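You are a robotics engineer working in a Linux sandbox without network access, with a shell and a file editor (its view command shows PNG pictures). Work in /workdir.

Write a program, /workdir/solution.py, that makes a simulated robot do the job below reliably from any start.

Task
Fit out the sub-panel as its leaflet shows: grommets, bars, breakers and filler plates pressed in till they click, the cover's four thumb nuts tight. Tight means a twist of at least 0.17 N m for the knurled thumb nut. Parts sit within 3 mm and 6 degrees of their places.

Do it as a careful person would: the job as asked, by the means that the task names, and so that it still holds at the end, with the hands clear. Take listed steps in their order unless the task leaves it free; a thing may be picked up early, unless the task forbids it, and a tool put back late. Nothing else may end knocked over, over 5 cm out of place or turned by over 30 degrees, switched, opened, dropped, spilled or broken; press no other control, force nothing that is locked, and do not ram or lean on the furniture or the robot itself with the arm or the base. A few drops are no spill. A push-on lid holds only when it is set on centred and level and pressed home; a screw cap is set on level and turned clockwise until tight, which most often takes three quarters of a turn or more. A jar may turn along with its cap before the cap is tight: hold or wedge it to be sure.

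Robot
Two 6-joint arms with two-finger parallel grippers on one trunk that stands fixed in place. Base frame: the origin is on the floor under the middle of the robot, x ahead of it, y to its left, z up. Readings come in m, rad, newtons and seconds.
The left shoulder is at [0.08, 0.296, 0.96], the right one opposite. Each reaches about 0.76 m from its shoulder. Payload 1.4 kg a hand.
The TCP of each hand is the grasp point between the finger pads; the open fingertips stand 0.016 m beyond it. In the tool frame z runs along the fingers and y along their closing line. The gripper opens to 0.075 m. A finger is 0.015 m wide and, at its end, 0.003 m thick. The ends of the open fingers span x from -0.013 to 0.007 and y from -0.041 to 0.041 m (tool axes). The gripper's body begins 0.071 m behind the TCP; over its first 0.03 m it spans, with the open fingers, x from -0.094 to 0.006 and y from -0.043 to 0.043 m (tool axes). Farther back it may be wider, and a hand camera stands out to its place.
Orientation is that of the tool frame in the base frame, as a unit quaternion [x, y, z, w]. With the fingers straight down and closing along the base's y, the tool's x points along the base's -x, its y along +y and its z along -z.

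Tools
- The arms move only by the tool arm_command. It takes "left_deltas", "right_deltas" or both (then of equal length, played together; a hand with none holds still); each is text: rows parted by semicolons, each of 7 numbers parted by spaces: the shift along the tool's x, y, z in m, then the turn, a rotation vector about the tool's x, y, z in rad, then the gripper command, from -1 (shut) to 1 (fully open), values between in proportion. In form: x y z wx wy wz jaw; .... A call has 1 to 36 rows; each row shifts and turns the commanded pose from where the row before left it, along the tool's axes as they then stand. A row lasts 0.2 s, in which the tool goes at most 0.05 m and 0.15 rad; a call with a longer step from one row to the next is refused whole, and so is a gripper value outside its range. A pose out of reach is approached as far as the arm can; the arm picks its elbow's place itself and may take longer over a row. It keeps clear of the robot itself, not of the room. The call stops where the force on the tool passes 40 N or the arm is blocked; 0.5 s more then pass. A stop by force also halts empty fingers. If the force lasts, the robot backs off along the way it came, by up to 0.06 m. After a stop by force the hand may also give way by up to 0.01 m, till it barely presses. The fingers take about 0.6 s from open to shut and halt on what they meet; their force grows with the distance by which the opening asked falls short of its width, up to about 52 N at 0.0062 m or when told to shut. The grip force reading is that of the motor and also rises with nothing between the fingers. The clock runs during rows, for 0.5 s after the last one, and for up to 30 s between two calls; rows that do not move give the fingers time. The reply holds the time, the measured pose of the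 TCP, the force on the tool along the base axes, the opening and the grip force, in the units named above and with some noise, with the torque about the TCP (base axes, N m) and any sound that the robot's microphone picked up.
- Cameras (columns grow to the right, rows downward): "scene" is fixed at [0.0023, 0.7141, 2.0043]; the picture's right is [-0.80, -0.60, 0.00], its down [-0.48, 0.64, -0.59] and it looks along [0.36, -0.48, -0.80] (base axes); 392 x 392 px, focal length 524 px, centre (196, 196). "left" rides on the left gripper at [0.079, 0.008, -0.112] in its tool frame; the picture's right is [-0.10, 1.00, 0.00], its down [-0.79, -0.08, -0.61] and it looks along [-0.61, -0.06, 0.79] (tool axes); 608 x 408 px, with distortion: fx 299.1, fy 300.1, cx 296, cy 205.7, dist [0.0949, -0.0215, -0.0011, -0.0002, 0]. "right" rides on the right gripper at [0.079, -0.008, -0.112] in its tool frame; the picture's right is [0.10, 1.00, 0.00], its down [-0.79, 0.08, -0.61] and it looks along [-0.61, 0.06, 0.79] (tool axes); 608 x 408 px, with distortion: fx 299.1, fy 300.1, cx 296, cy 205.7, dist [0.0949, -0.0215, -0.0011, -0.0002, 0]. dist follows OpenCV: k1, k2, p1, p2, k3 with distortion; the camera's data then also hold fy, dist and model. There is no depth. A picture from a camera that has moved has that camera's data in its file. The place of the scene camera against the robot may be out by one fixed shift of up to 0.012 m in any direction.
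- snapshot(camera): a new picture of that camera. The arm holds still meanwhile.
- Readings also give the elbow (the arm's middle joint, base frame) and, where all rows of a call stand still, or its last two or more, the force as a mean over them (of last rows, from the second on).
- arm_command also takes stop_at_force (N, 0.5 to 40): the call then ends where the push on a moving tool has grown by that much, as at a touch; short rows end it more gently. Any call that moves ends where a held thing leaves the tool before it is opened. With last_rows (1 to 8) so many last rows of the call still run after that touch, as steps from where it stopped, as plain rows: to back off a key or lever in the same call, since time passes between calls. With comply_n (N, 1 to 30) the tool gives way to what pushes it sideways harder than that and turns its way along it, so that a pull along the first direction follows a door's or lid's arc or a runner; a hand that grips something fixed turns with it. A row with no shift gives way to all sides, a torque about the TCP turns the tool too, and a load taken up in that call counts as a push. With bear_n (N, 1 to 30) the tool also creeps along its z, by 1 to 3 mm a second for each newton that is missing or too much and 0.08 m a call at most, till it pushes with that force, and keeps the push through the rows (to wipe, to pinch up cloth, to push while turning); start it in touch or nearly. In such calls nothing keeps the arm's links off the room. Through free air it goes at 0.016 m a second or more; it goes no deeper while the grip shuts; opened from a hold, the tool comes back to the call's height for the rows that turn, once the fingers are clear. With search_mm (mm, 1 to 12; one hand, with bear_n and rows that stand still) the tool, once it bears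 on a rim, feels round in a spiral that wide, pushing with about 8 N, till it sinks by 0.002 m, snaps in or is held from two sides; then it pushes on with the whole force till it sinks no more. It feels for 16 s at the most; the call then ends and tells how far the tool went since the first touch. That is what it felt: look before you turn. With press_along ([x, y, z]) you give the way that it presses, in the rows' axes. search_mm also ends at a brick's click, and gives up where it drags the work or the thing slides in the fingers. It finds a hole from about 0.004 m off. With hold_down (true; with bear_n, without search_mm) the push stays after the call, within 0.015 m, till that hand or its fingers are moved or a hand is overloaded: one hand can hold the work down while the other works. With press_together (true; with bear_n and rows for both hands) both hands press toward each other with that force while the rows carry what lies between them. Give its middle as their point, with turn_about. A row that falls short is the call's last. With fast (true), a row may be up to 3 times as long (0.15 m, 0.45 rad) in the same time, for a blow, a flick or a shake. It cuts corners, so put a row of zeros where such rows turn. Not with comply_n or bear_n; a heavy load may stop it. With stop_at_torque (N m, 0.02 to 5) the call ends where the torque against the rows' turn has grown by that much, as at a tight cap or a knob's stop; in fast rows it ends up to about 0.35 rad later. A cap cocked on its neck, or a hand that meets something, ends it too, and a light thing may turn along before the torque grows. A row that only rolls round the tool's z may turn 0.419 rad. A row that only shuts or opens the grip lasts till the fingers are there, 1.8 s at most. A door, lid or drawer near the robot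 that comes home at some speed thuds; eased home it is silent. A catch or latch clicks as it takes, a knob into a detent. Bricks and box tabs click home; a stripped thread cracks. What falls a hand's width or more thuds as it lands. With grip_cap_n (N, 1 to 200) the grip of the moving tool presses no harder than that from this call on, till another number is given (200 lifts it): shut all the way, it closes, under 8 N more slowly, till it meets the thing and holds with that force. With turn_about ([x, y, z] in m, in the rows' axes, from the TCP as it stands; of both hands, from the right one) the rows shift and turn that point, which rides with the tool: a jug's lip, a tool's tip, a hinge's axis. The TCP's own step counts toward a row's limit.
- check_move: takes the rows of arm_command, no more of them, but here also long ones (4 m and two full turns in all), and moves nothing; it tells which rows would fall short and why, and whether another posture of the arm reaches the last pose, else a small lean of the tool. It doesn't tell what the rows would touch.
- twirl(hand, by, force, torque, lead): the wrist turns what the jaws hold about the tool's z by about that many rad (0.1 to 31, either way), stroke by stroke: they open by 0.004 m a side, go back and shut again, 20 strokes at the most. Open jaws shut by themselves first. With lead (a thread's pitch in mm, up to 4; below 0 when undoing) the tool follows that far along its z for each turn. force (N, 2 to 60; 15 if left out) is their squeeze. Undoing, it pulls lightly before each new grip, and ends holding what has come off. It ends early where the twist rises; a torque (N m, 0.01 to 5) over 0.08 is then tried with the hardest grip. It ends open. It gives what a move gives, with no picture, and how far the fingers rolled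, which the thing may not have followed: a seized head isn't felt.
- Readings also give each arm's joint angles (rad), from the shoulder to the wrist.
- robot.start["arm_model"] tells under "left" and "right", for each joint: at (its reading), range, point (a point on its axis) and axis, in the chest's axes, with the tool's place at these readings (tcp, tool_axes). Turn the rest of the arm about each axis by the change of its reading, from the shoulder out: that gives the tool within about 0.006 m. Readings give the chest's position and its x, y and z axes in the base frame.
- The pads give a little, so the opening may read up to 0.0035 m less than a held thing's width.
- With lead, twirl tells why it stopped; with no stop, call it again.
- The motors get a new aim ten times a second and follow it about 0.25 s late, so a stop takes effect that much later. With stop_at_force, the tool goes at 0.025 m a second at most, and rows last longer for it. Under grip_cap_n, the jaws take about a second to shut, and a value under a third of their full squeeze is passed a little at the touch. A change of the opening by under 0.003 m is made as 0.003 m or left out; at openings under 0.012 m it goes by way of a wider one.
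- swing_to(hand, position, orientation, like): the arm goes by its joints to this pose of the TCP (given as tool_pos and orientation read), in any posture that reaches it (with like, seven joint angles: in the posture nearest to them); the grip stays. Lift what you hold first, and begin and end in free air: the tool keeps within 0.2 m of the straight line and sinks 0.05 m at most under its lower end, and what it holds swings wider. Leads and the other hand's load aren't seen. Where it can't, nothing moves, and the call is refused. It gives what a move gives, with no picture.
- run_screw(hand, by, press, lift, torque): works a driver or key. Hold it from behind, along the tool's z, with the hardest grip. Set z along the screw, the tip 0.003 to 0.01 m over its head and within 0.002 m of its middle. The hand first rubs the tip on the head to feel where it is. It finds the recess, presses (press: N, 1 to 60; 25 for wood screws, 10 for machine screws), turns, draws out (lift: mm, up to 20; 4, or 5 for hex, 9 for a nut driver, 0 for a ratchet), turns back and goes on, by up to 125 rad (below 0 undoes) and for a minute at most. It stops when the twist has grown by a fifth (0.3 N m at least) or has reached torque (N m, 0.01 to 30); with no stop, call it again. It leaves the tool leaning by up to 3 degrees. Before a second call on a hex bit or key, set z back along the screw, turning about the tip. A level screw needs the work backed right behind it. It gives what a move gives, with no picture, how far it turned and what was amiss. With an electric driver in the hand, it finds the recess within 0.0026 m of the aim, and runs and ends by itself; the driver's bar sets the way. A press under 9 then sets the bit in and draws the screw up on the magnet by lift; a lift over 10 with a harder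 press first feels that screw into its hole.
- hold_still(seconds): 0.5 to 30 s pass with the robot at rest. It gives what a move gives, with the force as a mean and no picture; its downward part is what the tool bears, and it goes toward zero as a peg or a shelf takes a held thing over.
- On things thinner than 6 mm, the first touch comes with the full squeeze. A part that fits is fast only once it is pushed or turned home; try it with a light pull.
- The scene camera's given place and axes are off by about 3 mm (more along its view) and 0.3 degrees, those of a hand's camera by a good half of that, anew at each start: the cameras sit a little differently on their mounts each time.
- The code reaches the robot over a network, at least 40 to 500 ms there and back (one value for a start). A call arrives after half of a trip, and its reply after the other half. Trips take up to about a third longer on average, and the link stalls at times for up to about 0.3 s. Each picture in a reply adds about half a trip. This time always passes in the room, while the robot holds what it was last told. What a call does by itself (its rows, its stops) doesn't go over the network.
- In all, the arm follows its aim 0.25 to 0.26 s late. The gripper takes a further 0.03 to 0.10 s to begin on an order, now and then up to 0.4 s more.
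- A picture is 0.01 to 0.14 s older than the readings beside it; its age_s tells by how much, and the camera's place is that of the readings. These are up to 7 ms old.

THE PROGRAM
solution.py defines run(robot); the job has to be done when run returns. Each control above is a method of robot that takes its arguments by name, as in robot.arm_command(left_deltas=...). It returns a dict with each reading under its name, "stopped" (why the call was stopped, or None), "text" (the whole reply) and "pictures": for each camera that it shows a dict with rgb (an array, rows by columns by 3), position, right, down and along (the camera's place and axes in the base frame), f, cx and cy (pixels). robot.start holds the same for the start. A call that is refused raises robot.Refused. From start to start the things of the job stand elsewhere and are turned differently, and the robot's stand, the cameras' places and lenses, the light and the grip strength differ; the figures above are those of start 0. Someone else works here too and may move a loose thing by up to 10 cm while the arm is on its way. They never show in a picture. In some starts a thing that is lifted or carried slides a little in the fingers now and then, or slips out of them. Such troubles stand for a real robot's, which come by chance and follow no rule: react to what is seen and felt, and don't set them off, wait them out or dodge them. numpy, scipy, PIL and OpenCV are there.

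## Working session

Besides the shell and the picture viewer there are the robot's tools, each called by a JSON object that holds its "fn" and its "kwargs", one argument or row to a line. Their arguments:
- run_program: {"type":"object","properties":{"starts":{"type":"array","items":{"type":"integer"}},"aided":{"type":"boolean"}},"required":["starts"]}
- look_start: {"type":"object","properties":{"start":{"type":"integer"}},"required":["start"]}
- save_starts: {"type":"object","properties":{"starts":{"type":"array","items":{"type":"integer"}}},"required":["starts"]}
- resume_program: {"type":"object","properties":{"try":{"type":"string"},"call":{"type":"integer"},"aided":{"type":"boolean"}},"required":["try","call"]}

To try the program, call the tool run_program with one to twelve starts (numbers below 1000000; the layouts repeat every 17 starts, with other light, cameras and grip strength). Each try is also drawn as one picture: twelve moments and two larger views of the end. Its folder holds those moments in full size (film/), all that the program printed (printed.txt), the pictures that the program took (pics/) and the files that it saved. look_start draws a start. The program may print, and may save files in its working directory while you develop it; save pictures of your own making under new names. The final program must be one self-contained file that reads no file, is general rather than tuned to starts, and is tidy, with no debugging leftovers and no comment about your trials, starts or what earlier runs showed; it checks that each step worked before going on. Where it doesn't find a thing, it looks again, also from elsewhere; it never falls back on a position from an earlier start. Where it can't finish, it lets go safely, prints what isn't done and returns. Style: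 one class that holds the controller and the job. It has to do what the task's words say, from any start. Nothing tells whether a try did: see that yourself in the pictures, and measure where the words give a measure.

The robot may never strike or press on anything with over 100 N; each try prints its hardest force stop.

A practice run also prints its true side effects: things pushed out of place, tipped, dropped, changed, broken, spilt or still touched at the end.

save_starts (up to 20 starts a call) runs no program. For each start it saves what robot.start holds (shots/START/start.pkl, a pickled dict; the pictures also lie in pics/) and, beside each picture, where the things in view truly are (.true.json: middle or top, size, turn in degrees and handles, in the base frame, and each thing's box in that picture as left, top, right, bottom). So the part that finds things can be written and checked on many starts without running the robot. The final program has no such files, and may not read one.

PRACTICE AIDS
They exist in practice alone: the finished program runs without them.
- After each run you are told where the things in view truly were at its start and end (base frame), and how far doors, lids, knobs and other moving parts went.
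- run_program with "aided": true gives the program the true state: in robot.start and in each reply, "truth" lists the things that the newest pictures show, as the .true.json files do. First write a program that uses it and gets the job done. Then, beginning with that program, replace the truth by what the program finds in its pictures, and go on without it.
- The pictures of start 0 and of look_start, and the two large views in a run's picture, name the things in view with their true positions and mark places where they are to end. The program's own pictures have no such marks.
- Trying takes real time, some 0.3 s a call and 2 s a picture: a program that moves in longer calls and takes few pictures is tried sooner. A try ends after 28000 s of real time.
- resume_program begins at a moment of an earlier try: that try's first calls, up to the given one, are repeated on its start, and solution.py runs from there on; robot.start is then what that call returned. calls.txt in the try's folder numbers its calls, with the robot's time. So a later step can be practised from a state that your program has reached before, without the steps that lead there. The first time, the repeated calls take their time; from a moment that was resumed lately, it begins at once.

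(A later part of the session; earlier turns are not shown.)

```bash
cd /workdir; ls; wc -l src/*
```

```text
data
pics
runs
shots
solution.py
src
src_bak_0440
start0
tools
v
   169 src/a_geom.py
   314 src/b_vision.py
    73 src/c_models.py
   182 src/d_parts.py
   148 src/e_job.py
   174 src/f_motion.py
   169 src/g_find.py
   110 src/h_plan.py
   264 src/i_act.py
   201 src/j_seat.py
    51 src/k_run.py
  1855 total
```

```bash
cd /workdir; cat src/e_job.py src/f_motion.py
```

```text
# ---------------------------------------------------------------- the controller and the job

# An arm's reading errors: its base (shift, turn), its joints' zeros, its camera's mount (shift, turn).
ERROR_MEAN = np.r_[0, 0, 0, 0, -0.016, 0, 0, 0.01, 0.015, -0.017, np.zeros(8)]
ERROR_SPREAD = np.r_[[0.002] * 3, 0.006, 0.008, 0.003, 0.015, 0.012, 0.015, 0.05, 0.04, 0.04, [0.002] * 3, [0.004] * 3]
BACKLASH = 0.0022
SPRINGS = np.array([80, 80, 80, 10, 10, 10])
STICTION = np.array([3.3, 13.5, 4.5, 5, 5.5, 4]) / 1000
FLEX = 0.075
TIGHT = 0.26
SWAY = 3.5
FULL_OPENING = 0.075
SURVEY = [(0, 0.16, 1.0, 0), (0, 0.3, 1.02, 10), (5, 0.36, 1.04, 25), (-20, 0.34, 1.04, 25), (-22, 0.2, 1.0, 3)]
NUDGES = 0.0013 * np.array([(0, 0), (1, 0), (-1, 0), (0, 1), (0, -1), (2, 1), (-2, -1), (-2, 1), (2, -1)])
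MEETINGS = frame((0.4, 0, 0.97), Rotation.random(900, random_state=0).as_rotvec())


class Setback(Exception):
    """A step did not go as planned."""


class NoWay(Setback):
    """No part is known that could be brought to its seat."""


class Job:
    def __init__(self, robot):
        self.robot, self.reading = robot, robot.start
        self.hands = [self.new_hand(name, side) for name, side in (('left', 1), ('right', -1))]
        self.panel, self.sightings, self.parts, self.bounds, self.area = None, [], [], [], None
        self.clicked, self.random, self.mishaps, self.lost = False, np.random.default_rng(0), 0, None

    # ------------------------------------------------------------ readings and calibration

    def new_hand(self, name, side):
        arm = arm_geometry(self.reading['arm_model'][name], np.array([0, 0, 0.96]))
        hand = NS(name=name, side=side, arm=arm, errors=ERROR_MEAN.copy(), play=0.0, q=None, jaw=1.0, held=None,
                  grip=None, astray=False, bias=np.zeros(6), strain=np.zeros(6), mount_fits=[])
        self.read(hand)
        hand.aim = hand.q.copy()
        hand.mount = inv(forward(arm, hand.q)) @ develop(self.reading['pictures'][name]).read
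        return hand

    def read(self, hand):
        """The joints' readings are coarse: sharpen them with the reading of the tool's pose."""
        r, arm = {key[len(hand.name) + 1:]: v for key, v in self.reading.items() if key.startswith(hand.name)}, hand.arm
        q = (np.array(r['joint angles'])[JOINTS] - arm.zero) * arm.sign
        back = inv(forward(arm, q))
        weight = 1 / np.repeat([1.2e-4, 1e-3], 3)
        J = twist(back @ forward(arm, q + 1e-4 * np.eye(6))).T * 1e4 * weight[:, None]
        miss = twist(back @ frame(r['tool_pos'], Rotation.from_quat(r['orientation']).as_rotvec())) * weight
        q += np.linalg.solve(J.T @ J + np.eye(6) / 4e-4 ** 2, J.T @ miss)
        if hand.q is not None:
            hand.play = np.clip(hand.play + hand.q[0] - q[0], -BACKLASH, BACKLASH)
        hand.q, hand.width, hand.force, hand.moment = q, r['width'], np.array(r['force']), np.array(r['moment'])

    @staticmethod
    def base_of(hand, errors):
        return hand.arm.shifts[0] @ untwist(errors[:6]) @ inv(hand.arm.shifts[0])

    def tool(self, hand, q=None, play=None, errors=None):
        """Where the tool truly is at these readings."""
        q, errors = hand.q - hand.strain if q is None else q, hand.errors if errors is None else errors
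        play = np.multiply.outer(hand.play if play is None else play, np.eye(6)[0])
        return self.base_of(hand, errors) @ forward(hand.arm, q + errors[6:12] + sag(hand.arm, q) + play)

    def joints(self, hand, T):
        """The readings at which the tool truly is at T."""
        q = inverse(hand.arm, inv(self.base_of(hand, hand.errors)) @ T)
        return q - hand.errors[6:12] - sag(hand.arm, q)

    def camera_mount(self, hand, errors=None):
        return hand.mount @ untwist((hand.errors if errors is None else errors)[12:])

    def view_of(self, hand, picture):
        view = develop(picture)
        view.hand, view.play, view.width = hand, hand.play, hand.width
        view.q = inverse(hand.arm, view.read @ inv(hand.mount)) - hand.strain
        back = inv(self.camera_mount(hand))
        hit = cast(hand_shapes(hand.width, back, PALM), rays_at(view, coarse_pixels(view)))
        blocked = (hit.thing >= 0).reshape(-1, len(range(0, view.size[0], COARSE))).astype(np.uint8)
        view.whole = view.valid
        view.valid = view.whole & (cv2.dilate(cv2.resize(blocked, view.size), np.ones((9, 9))) == 0)
        return self.locate(view)

    def locate(self, view):
        view.pose = self.tool(view.hand, view.q, view.play) @ self.camera_mount(view.hand)
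        return view

    def sight_panel(self, view, found):
        """Keep a fit of the panel for the calibration; a little is allowed for what the arm's model lacks."""
        loose = np.linalg.inv(found.info + stiffness(1, 1)) + np.linalg.inv(stiffness(4e-4, 0.0015))
        self.sightings.append(NS(hand=view.hand, q=view.q, play=view.play, back=inv(found.T),
                                 root=np.linalg.cholesky(np.linalg.inv(loose)).T))

    def calibrate(self):
        """Fit the panel's place and both arms' reading errors to all sightings of the panel."""
        stacks = [[np.array([getattr(s, key) for s in self.sightings if s.hand is hand])
                   for key in ('q', 'play', 'back', 'root')] for hand in self.hands]

        def place(x):
            return frame((x[0], x[1], TABLE_Z + PANEL_HEIGHT / 1000), (0, 0, x[2]))

        def misses(x):
            errors = x[3:].reshape(2, -1)
            out = [((errors - ERROR_MEAN) / ERROR_SPREAD).ravel()]
            for hand, e, (q, play, back, root) in zip(self.hands, errors, stacks):
                out += [m.root @ twist(m.back @ inv(self.camera_mount(hand, e))) for m in hand.mount_fits]
                if len(q):
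                    seen = inv(self.tool(hand, q, play, e) @ self.camera_mount(hand, e)) @ place(x)
                    out.append(np.einsum('nij,nj->ni', root, twist(back @ seen)).ravel())
            return np.concatenate(out)

        start = np.r_[twist(self.panel)[[0, 1, 5]], self.hands[0].errors, self.hands[1].errors]
        x = settle_fit(misses, start, len(start) - 3)
        self.panel = place(x)
        self.hands[0].errors, self.hands[1].errors = x[3:].reshape(2, -1)
        self.misses = misses(x)  #dbg

    def fit_mount(self, view):
        """The open fingers in a picture tell how the camera sits on the hand."""
        hand = view.hand
        pair = shape([solid('hand', put(T, s.pts) * 1000, step=2)
                      for model, T in hand_shapes(view.width)[:2] for s in model.solids[:2]])
        lower = NS(**{**vars(view), 'valid': view.whole & (np.arange(view.size[1]) < view.centre[1] + 90)[:, None]})
        found = fit(lower, pair, inv(hand.mount), prior=stiffness(0.02, 0.004), reaches=(5, 3, 2))
        if found and found.score > 0.4:
            loose = np.linalg.inv(found.info + stiffness(0.02, 0.004)) + np.linalg.inv(stiffness(4e-4, 0.002))
            hand.mount_fits.append(NS(back=inv(found.T), root=np.linalg.cholesky(np.linalg.inv(loose)).T))

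    # ------------------------------------------------------------ finding the panel

    def spot_panel(self, view):
        """Search one view for the panel, by its colours and then by its edges."""
        view.suits = rate_paints(view)
        explain(view, [(TABLE, frame((0, 0, TABLE_Z)))])
        trials = grid(np.arange(0.25, 0.76, 0.025), np.arange(-0.4, 0.41, 0.025), np.radians(np.arange(-150, -29, 12)))
        poses = flat_poses(trials, TABLE_Z + PANEL_HEIGHT / 1000)
        gain, area = gains(view, PANEL_DOTS, poses)
        if area[gain.argmax()] < 15000:
            return None
        T = inv(view.pose) @ poses[gain.argmax()]
        for span, count, blur in (((0.045, 0.045, 0.21), (17, 17, 11), 2.5), ((0.008, 0.008, 0.04), (7, 7, 7), 1.5)):
            poses = T @ flat_poses(grid(*[np.linspace(-1, 1, n) for n in count]) * span, 0)
            T = poses[edge_gains(view, outline(view, PANEL, T), poses, blur).argmax()]
        view.coarse, view.best = T, (gain.max(), area[gain.argmax()])  #dbg
        found = fit(view, PANEL, T, reaches=(10, 8, 6, 4, 3, 2, 1.5))
        return found if found and found.score > 0.45 and found.count > 400 else None

    # ------------------------------------------------------------ moving

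    def hear(self, reply):
        self.reading = reply
        self.clicked |= 'snap' in reply.get('heard', '')
        for hand in self.hands:
            self.read(hand)
        odd = {k: v for k, v in self.reading.items() if not k.startswith(('left_', 'right_', 'chest', 'left joints', 'right joints', 'stops so')) and k not in ('time', 'text', 'pictures', 'truth') and v}  #dbg
        if odd: log('   reply:', odd.get('stopped', '')[:70], odd.get('heard', ''), [k for k in odd if not k.startswith(('stopped', 'heard'))] or '')  #dbg

    def command(self, hand, rows, **options):
        text = ';'.join(' '.join(f'{v:.6f}' for v in (*row, hand.jaw)) for row in rows)
        self.hear(self.robot.arm_command(**{hand.name + '_deltas': text}, **options))
        short = [text for key, text in self.reading.items() if 'out of reach' in key]
        if self.reading['stopped'] or short:
            hand.aim, hand.astray, hand.strain = hand.q + hand.bias, True, np.zeros(6)
            raise Setback(self.reading['stopped'] or short[0])

    def send(self, hand, aims, **options):
        """Command a list of postures, one a row unless that is too long a step."""
        knots = np.vstack([hand.aim, np.clip(aims, *(hand.arm.limits + (0.02, -0.02)).T)])
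        aims = np.vstack([np.linspace(a, b, 2 + int(rows))[1:] for a, b, rows in zip(knots, knots[1:], self.rows(hand, knots, 0.046, 0.143))])
        for i in range(0, len(aims), 36):
            poses = forward(hand.arm, np.vstack([hand.aim, aims[i:i + 36]]))
            self.command(hand, twist(inv(poses[:-1]) @ poses[1:]), **options)
            hand.aim = aims[i:i + 36][-1]
            self.check_hold(hand)

    @staticmethod
    def rows(hand, postures, shift, turn):
        """How many rows of this size it takes from each posture to the next."""
        poses = forward(hand.arm, postures)
        moves = twist(inv(poses[:-1]) @ poses[1:])
        return np.maximum(norm(moves[:, :3]) / shift, norm(moves[:, 3:]) / turn)

    def glide(self, hand, postures, step=0.04, **options):
        """Aim through these postures, easing in and out."""
        knots = np.vstack([hand.aim, postures])
        fine = np.vstack([np.linspace(a, b, 12, endpoint=False) for a, b in zip(knots, knots[1:])] + [knots[-1]])
        rows = np.r_[0, np.cumsum(self.rows(hand, fine, step, min(0.13, 5 * step)) + 1e-9)]
        count = int(np.ceil(rows[-1])) + (2 if rows[-1] > 1 else 0)
        pace = np.minimum(np.minimum(np.arange(count), np.arange(count)[::-1]) + 0.7, 2.2)
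        times = np.cumsum(pace) / pace.sum() * rows[-1]
        self.send(hand, np.array([np.interp(times, rows, column) for column in fine.T]).T, **options)

    def set_jaw(self, hand, width, **options):
        hand.jaw = float(np.clip(2 * width / FULL_OPENING - 1, -1, 1))
        self.send(hand, [hand.aim], **options)

    def snapshot(self, hand):
        return self.view_of(hand, self.robot.snapshot(camera=hand.name)['pictures'][hand.name])

    def rates(self, hand, q, point=(0, 0, 0)):
        """Shift of a point of the tool, and its turn, per turn of each joint (base axes)."""
        F = link_frames(hand.arm, q)
        axes = np.array([F[j][:3, AXES[j]] for j in range(6)])
        return np.c_[np.cross(axes, put(F[6], point) - np.array([T[:3, 3] for T in F[:6]])), axes].T

    def friction(self, hand, q):
        """How far each joint's aim has to lead before it moves."""
        return STICTION * (1, 2 * norm(forward(hand.arm, q)[:2, 3] - hand.arm.links[0, :2]), 1, 1, 1, 1)

    def move(self, hand, postures, step=0.04, free=True, **options):
        """Bring the readings along these postures, allowing for the joints' friction; in free air, learn their sag."""
        knots = np.vstack([hand.q - hand.strain, postures])
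        way, friction = np.tanh(np.diff(knots, axis=0) / 0.0015), self.friction(hand, knots[-1])
        hand.strain = np.zeros(6)
        self.glide(hand, knots + hand.bias + friction * np.vstack([way[:1], way]), step, **options)
        if free:
            lag = hand.aim - hand.q
            hand.bias += 0.5 * (lag - friction * way[-1] - hand.bias) * (np.abs(knots[-1] - knots[-2]) > 0.0015)
            hand.bias = hand.bias.clip(lag - friction - 0.004, lag + friction + 0.004).clip(-0.025, 0.025)

    def slide(self, hand, T, step=0.012, free=True):
        """Take the tool to T in a straight line."""
        here = self.tool(hand)
        way = twist(inv(here) @ T)
        shares = np.linspace(0, 1, 2 + int(norm(way[:3]) / 0.02 + norm(way[3:]) / 0.1))[1:, None]
        self.move(hand, self.joints(hand, here @ untwist(shares * way)), step, free)

    def miss(self, hand, T, point=PAD):
        return put(self.tool(hand), point) - put(T, point)

    def correct(self, hand, T, point, spare=0.002, free=True):
        """One step toward T that leaves small errors of height and turn alone, since chasing them only adds jitter."""
        here, miss = self.tool(hand), self.miss(hand, T, point)
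        turn, pivot = twist(T @ inv(here))[3:], put(here, point)
        shift = miss.clip(-spare, spare) * UP - miss
        self.slide(hand, frame(pivot + shift, turn - turn.clip(-0.008, 0.008)) @ frame(-pivot) @ here, 0.006, free)

    def settle(self, hand, T, within=0.001, point=PAD, tries=8, spare=0.002):
        """Correct till a point of the tool is where it should be."""
        trace = []  #dbg
        for _ in range(tries):
            miss = self.miss(hand, T, point)
            trace.append(f'{norm(miss[:2]) * 1000:.1f}/{miss[Z] * 1000:.0f}')  #dbg
            if norm(miss[:2]) < within and abs(miss[Z]) < spare:
                break
            self.correct(hand, T, point, spare / 2)
        log('   settle', *trace, (self.miss(hand, T, point) * 1000).round(1))  #dbg

    def press(self, hand, T, forces, point):
        """Push with these forces, one a row, at a point of the tool that is kept over its place at T."""
        q = self.joints(hand, lifted(T, self.miss(hand, T, point)[Z]))
        push = forces @ self.rates(hand, q, point)[:3] / SPRINGS
        self.send(hand, q + hand.bias + (1 + FLEX) * push + self.friction(hand, q) * np.tanh(push / 0.004))
        hand.strain = FLEX * push[-1]

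    def withdraw(self, hand, distance=0.035):
        """Draw the fingers back along themselves, or upward where the arm can't."""
        tools = lifted(self.tool(hand) @ frame(np.outer((1, 0.6, 0.3, 0), -distance * UP)), distance * np.array((0, 0.4, 0.7, 1)))
        self.slide(hand, tools[self.comfort(hand, self.joints(hand, tools)).argmax()])

    def comfort(self, hand, postures):
        """From below 0 to 1: how safely postures are within reach and clear of things."""
        return np.minimum(slack(hand.arm, postures) / 0.1, self.room_along(hand, postures) / 0.008).clip(max=1)

    def regain(self, hand, rise=0.0):
        """After a halt the commanded pose is not known exactly: command one outright."""
        T = lifted(forward(hand.arm, hand.q + hand.bias), rise)
        if slack(hand.arm, inverse(hand.arm, T)) < 0.02:
            T = forward(hand.arm, hand.q + 0.1 * (self.home(hand) - hand.q))
        try:
            self.hear(self.robot.swing_to(hand=hand.name, position=T[:3, 3].tolist(), like=self.reading[hand.name + '_joint angles'],
                                          orientation=Rotation.from_matrix(T[:3, :3]).as_quat().tolist()))
        except self.robot.Refused as refusal:
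            log('   regain refused', refusal)  #dbg
            return
        hand.astray = bool(self.reading['stopped'])
        hand.aim = hand.q + hand.bias if hand.astray else inverse(hand.arm, T)
        log('   regain', ((hand.aim - hand.q) * 1000).round(), self.reading['stopped'])  #dbg

    @staticmethod
    def wrist_room(hand, postures):
        return gaps([(TRUNK, np.eye(4))], link_frames(hand.arm, postures)[3][..., :3, 3], 0.1) - 0.035

    def room_along(self, hand, postures):
        """The room that the hand and what it holds have at each posture."""
        tools, other = self.tool(hand, postures), self.other(hand)
        things = self.obstacles(hand.held) + hand_shapes(other.width, self.tool(other))
        room = hand_room(things, tools, np.full(len(tools), max(hand.width, (hand.jaw + 1) / 2 * FULL_OPENING)))
        if hand.held:
            room = np.minimum(room, gaps(things, put(tools @ inv(hand.grip.tool), hand.held.kind.skin)).min(-1))
        return np.minimum(room, self.wrist_room(hand, postures))

    def travel(self, hand, goal):
        """Go to a posture by the simplest way that is clear."""
        if hand.astray:
            self.regain(hand)
        rise, home = np.array([0, -0.12, 0, 0.12, 0, 0]), self.home(hand)
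        ends = np.minimum(self.room_along(hand, np.array([hand.q, goal])), 0.016)
        ways = [[hand.q + a * rise, *via, goal + b * rise, goal] for via in ([], [home], [np.r_[goal[0], home[1:]]])
                for a, b in ((0, 0), (1, 1), (2, 1), (1, 2), (2, 2), (3, 3), (4, 4))]
        best = NS(room=-1)
        for way in ways:
            knots = np.vstack([hand.q, way])
            path = np.vstack([np.linspace(a, b, 1 + int(np.abs(b - a).max() / 0.03), endpoint=False) for a, b in zip(knots, knots[1:])])
            far = np.min([np.abs(path - q).max(1) / 0.1 + end / 0.016 for q, end in zip((hand.q, goal), ends)], 0).clip(0, 1)
            room = (self.room_along(hand, path) - 0.013 * far).min()
            if room > best.room:
                best = NS(room=room, way=knots[1:][norm(np.diff(knots, axis=0)) > 0])
            if room > 0:
                break
        log(f'   travel {hand.name} way {ways.index(way) if False else len(best.way)} room {best.room * 1000:.0f} ends', (ends * 1000).round())  #dbg
        if len(best.way):
            self.move(hand, best.way)

    def home(self, hand):
        return self.joints(hand, aimed((0.22, 0.3 * hand.side, 1.0), 0, 0))

    def rest(self, hand):
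        if np.abs(hand.q - self.home(hand)).max() > 0.1:
            self.travel(hand, self.home(hand))
```

```bash
cd /workdir; cat src/d_parts.py src/c_models.py
```

```text
DIM = dict(  #dbg
 breaker=dict(w=24.5, l=74.0, fw=19.9, f1=33.6, fh=8.5, fc=2.0, bh=50.0, nw=24.5, nl=45.8, nh=65.0, tw=18.4, tl=10.4, ty=-2.5, th=75.0, tc=0.9, lw=24.0, l0=8.5, l1=21.3, sy=-30.7, sd=8.7, sh=1.3, cw=11.5, c0=29.6, c1=42.3, extra=26.3),  #dbg
 bar=dict(l=90.0, w=16.0, h=10.0, bl=85.6, bw=11.0, bh=21.7, hz=15.8, hd=4.8, hp=10.5, sd=6.0, top=22.0),  #dbg
 grommet=dict(d=27.0, h=21.0, f=9.0, s=20.7, s0=17.8, c=1.6, hole=13.2),  #dbg
 nut=dict(d=24.0, h=15.0, f=5.0, s=14.2, hole=5.8),  #dbg
 filler=dict(w=25.0, l=54.0, p0=7.5, p1=9.0, fw=24.4, fl=47.8, fc=1.7, hw=11.2, hl=28.8, hc=0.8, h=19.0),  #dbg
 cover=dict(w=330.0, d=210.0, t=1.5, wx=132.1, w0=-7.1, w1=42.5, yl=149.5, y0=66.8, y1=82.0, ll=201.2, l0=-90.3, l1=-53.9, hl=68.3, h0=-36.7, h1=-22.5, hc=1.8, h=22.0, hx=147.2, hy=87.1, hd=8.2))  #dbg


def breaker_shape(paint, poles, g=None):
    g = NS(**(g or DIM['breaker']))
    more = g.extra * (poles - 1)
    toggle = [(x * (g.tw + more - 2 * a) / 2, g.ty + y * (g.tl - 2 * b) / 2, z) for x, y in grid((-1, 1), (-1, 1))
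              for a, b, z in ((0, g.tc, g.nh), (g.tc, 0, g.nh), (0, g.tc, g.th - g.tc), (g.tc, 0, g.th - g.tc), (g.tc, g.tc, g.th))]
    solids = [box('black', g.w + more, g.l, (g.fh, g.bh)),
              box('black', g.nw + more, g.nl, (g.bh, g.nh)), solid(paint, toggle, step=2),
              box(paint, g.lw + more, (g.l0, g.l1), (g.nh, g.nh + 0.1), step=2)]
    for x in (np.arange(poles) - (poles - 1) / 2) * g.extra:
        solids += [solid('black', [(x + a * (g.fw / 2 - c), b * (g.f1 - c), z) for a, b in grid((-1, 1), (-1, 1)) for c, z in ((g.fc, 0), (0, g.fc), (0, g.fh))]),
                   rod('brass', (x, g.sy), g.sd, (g.bh, g.bh + g.sh), sides=12),
                   box('metal', (x - g.cw / 2, x + g.cw / 2), (-g.l / 2 - 0.2, -g.l / 2), (g.c0, g.c1))]
    return shape(solids)


def bar_shape(paint, g=None):
    g = NS(**(g or DIM['bar']))
    solids = [box(paint, g.l, g.w, (0, g.h), step=2), box('metal', g.bl, g.bw, (g.h, g.bh), step=2)]
    for x in (np.arange(8) - 3.5) * g.hp:
        solids += [rod('black', (x, g.hz), g.hd, (-g.bw / 2 - 0.1, g.bw / 2 + 0.1), Y, 8),
                   rod('metal', (x, 0), g.sd, (g.bh, g.top), sides=8, edges=False)]
    return shape(solids)


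def grommet_shape(g=None):
    g = NS(**(g or DIM['grommet']))
    return shape([rod('white', (0, 0), (g.s0, g.s), (0, g.c), sides=24), rod('white', (0, 0), g.s, (g.c, g.f), sides=24), rod('white', (0, 0), g.d, (g.f, g.h), sides=32),
                  rod('black', (0, 0), g.hole, (g.h, g.h + 0.1))])


def nut_shape(g=None):
    g = NS(**(g or DIM['nut']))
    return shape([rod('metal', (0, 0), g.s, (0, g.f)), rod('metal', (0, 0), g.d, (g.f, g.h), sides=32),
                  rod('black', (0, 0), g.hole, (g.h, g.h + 0.1))])


def filler_shape(g=None):
    g = NS(**(g or DIM['filler']))
    return shape([box('black', g.fw, g.fl, (0, g.p0), g.fc, step=2), box('black', g.w, g.l, (g.p0, g.p1), step=2),
                  box('black', g.hw, g.hl, (g.p1, g.h), top=g.hc, step=2)])


def cover_shape(g=None):
    g = NS(**(g or DIM['cover']))
    top = (g.t, g.t + 0.1)
    solids = [box('steel', g.w, (-g.d / 2, g.w0), (0, g.t), step=5), box('steel', g.w, (g.w1, g.d / 2), (0, g.t), step=5),
              box('steel', (-g.w / 2, -g.wx), (g.w0, g.w1), (0, g.t), step=5),
              box('steel', (g.wx, g.w / 2), (g.w0, g.w1), (0, g.t), step=5),
              box('black', g.hl, (g.h0, g.h1), (g.t, g.h), top=g.hc), box('yellow', g.yl, (g.y0, g.y1), top, step=4),
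              box('white', g.ll, (g.l0, g.l1), top, step=4)]
    return shape(solids + [rod('wood', at, g.hd, top, sides=12) for at in grid((-g.hx, g.hx), (-g.hy, g.hy))])


def lit(dots, pose):
    """The dots that can show when a part rests thus; the shaded sides of light things tell little."""
    up = dots[:, 3:6] @ pose[Z, :3]
    weight = np.where((up > 0.5) | ~np.isin(dots[:, 6], [PAINT['white'], PAINT['metal']]), 1, 0.3)
    return np.c_[dots[:, :7], dots[:, 7] * weight][up > -0.5]


def kind(name, model, count, turns, ways):
    """turns: how many yaws look alike (0: all); ways: the turns that bring it from upright to each way it can rest."""
    corners = np.vstack([s.pts for s in model.solids])
    middle = (model.low + model.high) / 2
    radius = norm((corners - middle)[:, :2]).max()
    dots, few = speckles(model, 60 + 5000 * radius), speckles(model, 1600 * radius)
    poses = [frame(turn=turn) @ frame(-middle) for turn in ways]
    rests = [NS(pose=lifted(T, -put(T, corners)[:, Z].min()), dots=lit(dots, T), few=lit(few, T),
                key=lit(dots[np.isin(dots[:, 6], COLOURS)][::4], T)) for T in poses]
    return NS(name=name, model=model, count=count, turns=turns, rests=rests, middle=middle, radius=radius, few=few,
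              skin=shell(model.solids, radius / 7), step=max(0.007, radius / 10))


UPRIGHT, QUARTER = (0, 0, 0), np.pi / 2
ON_SIDES = [UPRIGHT, (0, QUARTER, 0), (0, -QUARTER, 0)]
KINDS = {k.name: k for k in (
    kind('cover', cover_shape(), 1, 1, [UPRIGHT]),
    kind('30 A breaker', breaker_shape('green', 2), 1, 1, ON_SIDES),
    kind('20 A breaker', breaker_shape('red', 1), 3, 1, ON_SIDES),
    kind('15 A breaker', breaker_shape('blue', 1), 3, 1, ON_SIDES),
    kind('neutral bar', bar_shape('white'), 1, 2, [UPRIGHT, (QUARTER, 0, 0), (-QUARTER, 0, 0)]),
    kind('ground bar', bar_shape('green'), 1, 2, [UPRIGHT, (QUARTER, 0, 0), (-QUARTER, 0, 0)]),
    kind('filler plate', filler_shape(), 2, 2, [UPRIGHT]),
    kind('grommet', grommet_shape(), 3, 0, [UPRIGHT]),
    kind('thumb nut', nut_shape(), 4, 0, [UPRIGHT]))}
FAMILIES = [[kind for name, kind in KINDS.items() if name.endswith(ends)]
            for ends in ('cover', 'breaker', ('bar', 'plate'), ('grommet', 'nut'))]


def sites_of(name):
    """Boxes whose faces the pads can take, each with its closing axis. A part is seated only by the first."""
    g = NS(**DIM[{'plate': 'filler'}.get(name.split()[-1], name.split()[-1])])
    if name.endswith('breaker'):
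        more = g.extra * name.startswith('30')
        toggle = g.tw + more, (g.ty - g.tl / 2, g.ty + g.tl / 2), (g.nh, g.th)
        return [(X, *toggle), (Y, *toggle), (Y, g.nw + more, g.nl, (g.bh, g.nh)), (X, g.w + more, g.l, (g.fh, g.bh)),
                (Z, g.fw + more, (23, 33), (0, g.bh)), (Z, g.fw + more, (-33, -23), (0, g.bh)),
                (Z, g.fw + more, (6, 22), (0, g.nh)), (Z, g.fw + more, (-22, -9), (0, g.nh))]
    if name.endswith('bar'):
        return [(Y, span, g.bw, (g.h, g.bh)) for span in (14, (20, 40))] + [(Z, span, g.bw, (0, g.top)) for span in (16, (22, 42))]
    if name == 'cover':
        return [(Y, span, (g.h0, g.h1), (g.t, g.h)) for span in (18, (14, 33), (-33, -14))]
    if name == 'filler plate':
        return [(X, g.hw, 14, (g.p1, g.h))]
    return [(Y, 4, g.d, (max(g.f, g.h - 12), g.h))]


@lru_cache
def grips_of(name):
    """For each site and each way to come at it, the tool's pose on the part that gives the pads the best hold."""
    kind, rows = KINDS[name], []
    part = [(kind.model, np.eye(4))]
    for i, (axis, *spans) in enumerate(sites_of(name)):
        site = box('hand', *spans, edges=False)
        middle, half = (site.low + site.high) / 2, (site.high - site.low) / 2
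        width, plane = 2 * half[axis], np.arange(3) != axis
        shifts = grid(*[np.linspace(-1, 1, 9) * (half[k] + 0.003) if k != axis else [0] for k in range(3)])
        closing = {X: about(Z, QUARTER), Y: np.eye(4), Z: about(X, QUARTER)}[axis]
        for angle, flip in grid(np.radians(np.arange(0, 360, 12 if i else 6)), (0, np.pi) if kind.turns == 1 or i else (0,)):
            tools = frame(middle + shifts) @ closing @ about(Y, angle) @ about(Z, flip) @ frame(-PAD)
            pads, way = put(tools, PAD_POINTS) - middle, tools[0, :3, Z]
            touch = (np.abs(pads) < half + 3e-4)[..., plane].all(-1)
            hold = np.sqrt(np.minimum(touch.sum(1) / (60 if kind.turns else 10), 1)) - 12 * norm(shifts)
            low, high = (kind.model.low, kind.model.high) if i else (site.low, site.high)
            beyond = (pads + middle > high - 0.0015) & (way > 0.4) | (pads + middle < low + 0.0015) & (way < -0.4)
            hold[beyond[..., plane if i else [Z]].any((1, 2))] = 0
            able = np.flatnonzero(hold > 0.3)
            able = able[gaps(part, put(tools[able], FINGER_TIPS + (width + 0.004) * TIPS_SPREAD)).min(-1) > 0.0013]
            if len(able):
                k = able[hold[able].argmax()]
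                if gaps(part, put(tools[k], HAND_POINTS + (width + 0.01) * HAND_SPREAD)).min() > 0.0013:
                    rows.append((tools[k], width, min(1, hold[k] + 0.15), i == 0 and way[Z] < -0.45))
    return NS(**dict(zip(('tool', 'width', 'worth', 'seats'), map(np.array, zip(*rows)))))


def subset(grips, which):
    return NS(**{key: np.asarray(value)[which] for key, value in vars(grips).items()})


def spins(kind):
    """The turns that leave a part looking the same."""
    return about(Z, np.linspace(0, 2 * np.pi, kind.turns or 36, endpoint=False))


def task(name, place, *at):
    return NS(kind=KINDS[name], place=place, seat=frame(np.array(at) / 1000))


def slot(number):
    return (number - 5.5) * PITCH, SLOT_Y


LEAFLET = [*(task('grommet', f'hole {i + 1}', *at, -8.7) for i, at in enumerate(HOLES)),
           task('neutral bar', 'the white seat', -SEAT_X, SEAT_Y, 2.5), task('ground bar', 'the green seat', SEAT_X, SEAT_Y, 2.5),
           task('30 A breaker', 'slots 1 and 2', *slot(1.5), SLOT_Z),
           *(task('20 A breaker', f'slot {n}', *slot(n), SLOT_Z) for n in (3, 5, 6)),
           *(task('15 A breaker', f'slot {n}', *slot(n), SLOT_Z) for n in (4, 7, 8)),
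           task('cover', 'the studs', 0, 0, RIM),
           *(task('thumb nut', f'stud {i + 1}', *at, RIM + 1.5) for i, at in enumerate(STUDS)),
           *(task('filler plate', f'slot {n}', *slot(n), RIM - 6) for n in (9, 10))]


def overlap(a, b):
    """Whether two parts would take up the same room."""
    for one, other in ((a, b), (b, a)) if norm(a.pose[:3, 3] - b.pose[:3, 3]) < 2 * (a.kind.radius + b.kind.radius) else ():
        pts, model = put(inv(other.pose) @ one.pose, one.kind.few[:, :3]), other.kind.model
        if ((pts > model.low + (0.003, 0.003, -0.001)) & (pts < model.high - (0.003, 0.003, -0.001))).all(1).mean() > 0.15:
            return True
    return False


# ---------------------------------------------------------------- the things of the job

TABLE_Z = 0.74
PANEL_HEIGHT = 21.8
PITCH, SLOT_Y, SLOT_Z = 26.2, 17.9, 10.1
HOLES = [(-75, 81), (0, 81), (75, 81)]
SEAT_X, SEAT_Y = 65, -64.1
STUDS = [(-147.2, -87.3), (147.2, 87.3), (147.2, -87.3), (-147.2, 87.3)]
RIM = 61.6


def ridge(axis, at, width, span, **options):
    """A rib or rail of the slots, at a place along an axis."""
    pts = [(at + s * half, t, z) for s in (-1, 1) for t in span for half, z in ((width / 2, SLOT_Z), (width / 2, 14.5), (0.9, 15.9))]
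    return solid('black', np.array(pts)[:, [axis, 1 - axis, Z]], step=6, **options)


def panel_shape():
    """x runs to the right, y to the back, z up from the panel's floor."""
    solids = [box('steel', 330, 210, (-3.2, 0), step=8), box('board', 360, 236, (-PANEL_HEIGHT, -3.2), step=8),
              box('black', 271.2, (-22.4, 58.4), (0, SLOT_Z), step=5)]
    for s, paint in ((-1, 'white'), (1, 'green')):
        solids += [box('steel', (s * 162.4, s * 165), 210, (0, RIM), step=6), box('steel', 330, (s * 102.4, s * 105), (0, RIM), step=6),
                   ridge(Y, SLOT_Y + s * 36.6, 6.2, (-133, 133)),
                   box(paint, (s * SEAT_X - 50, s * SEAT_X + 50), (SEAT_Y - 12.9, SEAT_Y + 12.9), (0, 7.6), top=0.9, step=4)]
    for x, y in STUDS:
        solids += [box('steel', np.sign(x) * np.array([132, 165]), np.sign(y) * np.array([72, 105]), (RIM - 2.4, RIM), step=3),
                   rod('metal', (x, y), 5, (RIM, RIM + 18.2), sides=12)]
    solids += [rod('hole', at, 21.6, (0, 0.1), sides=24) for at in HOLES]
    solids += [ridge(X, k * PITCH, 5.4, (SLOT_Y - 36, SLOT_Y + 36), edges=abs(k) == 5) for k in range(-5, 6)]
    for x in np.arange(-4.5, 5) * PITCH:
        solids.append(box('copper', (x - 6.2, x + 6.2), (24.7, 47.2), (SLOT_Z, SLOT_Z + 0.1), step=3))
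    return shape(solids)


def finger_solids(side):
    """One finger in the tool's frame, with its pad on y = 0; rows are x, z and its inner and outer y."""
    pieces = [[(-5.7, 15, 0, 2.2), (6.6, 15, 0, 2.2), (7.9, -14, 0, 6.6), (-27, -14, 0, 6.6)],
              [(7.9, -14, 0, 6.6), (-27, -14, 0, 6.6), (8, -55, 2.9, 23.5), (-50, -55, 0, 23.5), (-46, -35, 0, 14)],
              [(8.5, -55, 2, 24), (-98, -46, 0, 24), (-60, -42, 0, 21), (9, -68, 2, 24), (-98, -68, 0, 24)]]
    return [solid('hand', [(x, side * y, z) for x, z, *ys in rows for y in ys], step=2, edges=i < 2)
            for i, rows in enumerate(pieces)]


PANEL = panel_shape()
FINGERS = {side: shape(finger_solids(side)) for side in (-1, 1)}
PALM = shape([box('hand', (-94, 9), 92, (-101, -57), edges=False), rod('hand', (-44, 0), 58, (-165, -101), edges=False)])
TABLE = shape([box('wood', 2000, 2000, (-20, 0), edges=False)])
TRUNK = shape([box('hand', (-200, 163), 816, (0, 893)), *(rod('hand', (60, y), 146, (0, 1020), sides=8) for y in (-300, 300))])
PANEL_DOTS = speckles(PANEL, 1600)
PANEL_DOTS = PANEL_DOTS[(PANEL_DOTS[:, 5] > 0.5) | (PANEL_DOTS[:, 4] < -0.5)]

# The hand as an obstacle and as points to keep clear; the farther from the fingertips, the more room a point needs.
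WRIST = shape(PALM.solids + [box('hand', (-80, -8), 80, (-200, -150)), box('hand', (68, 104), 52, (-144, -106)),
                             box('hand', (-20, 80), 30, (-150, -118))])
PAD = np.array([0, 0, 0.010])
FINGER_POINTS = np.vstack([shell(FINGERS[1].solids[:1], 0.004), shell(FINGERS[1].solids[1:], 0.012)])
HAND_POINTS = np.vstack([FINGER_POINTS, FINGER_POINTS * (1, -1, 1), shell(WRIST.solids, 0.022)])
HAND_SPREAD = np.outer(np.repeat([0.5, -0.5, 0], [len(FINGER_POINTS)] * 2 + [len(HAND_POINTS) - 2 * len(FINGER_POINTS)]), (0, 1, 0))
FINGER_TIPS, TIPS_SPREAD = (a[HAND_POINTS[:, Z] > -0.015] for a in (HAND_POINTS, HAND_SPREAD))
PAD_POINTS = np.array([(x, 0, z) for z in np.arange(15, -15, -1.5) for x in np.arange(6.6, -5.8 + (z - 15) * 0.73, -1.5)]) / 1000
HAND_DOUBT = 0.045 * np.maximum(norm(HAND_POINTS - PAD) - 0.015, 0)


def hand_shapes(width, T=np.eye(4), body=WRIST):
    gap = (width if width > 0.001 else -0.0015) / 2
    return [(FINGERS[side], T @ frame((0, side * gap, 0))) for side in (-1, 1)] + [(body, T)]


def hand_room(things, tools, widths):
    """The room between a list of (shape, pose) and the hand, at each of its poses and openings."""
    pts = put(tools, HAND_POINTS + np.multiply.outer(widths, HAND_SPREAD))
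    return (gaps(things, pts, 0.028) - HAND_DOUBT).min(-1)
```

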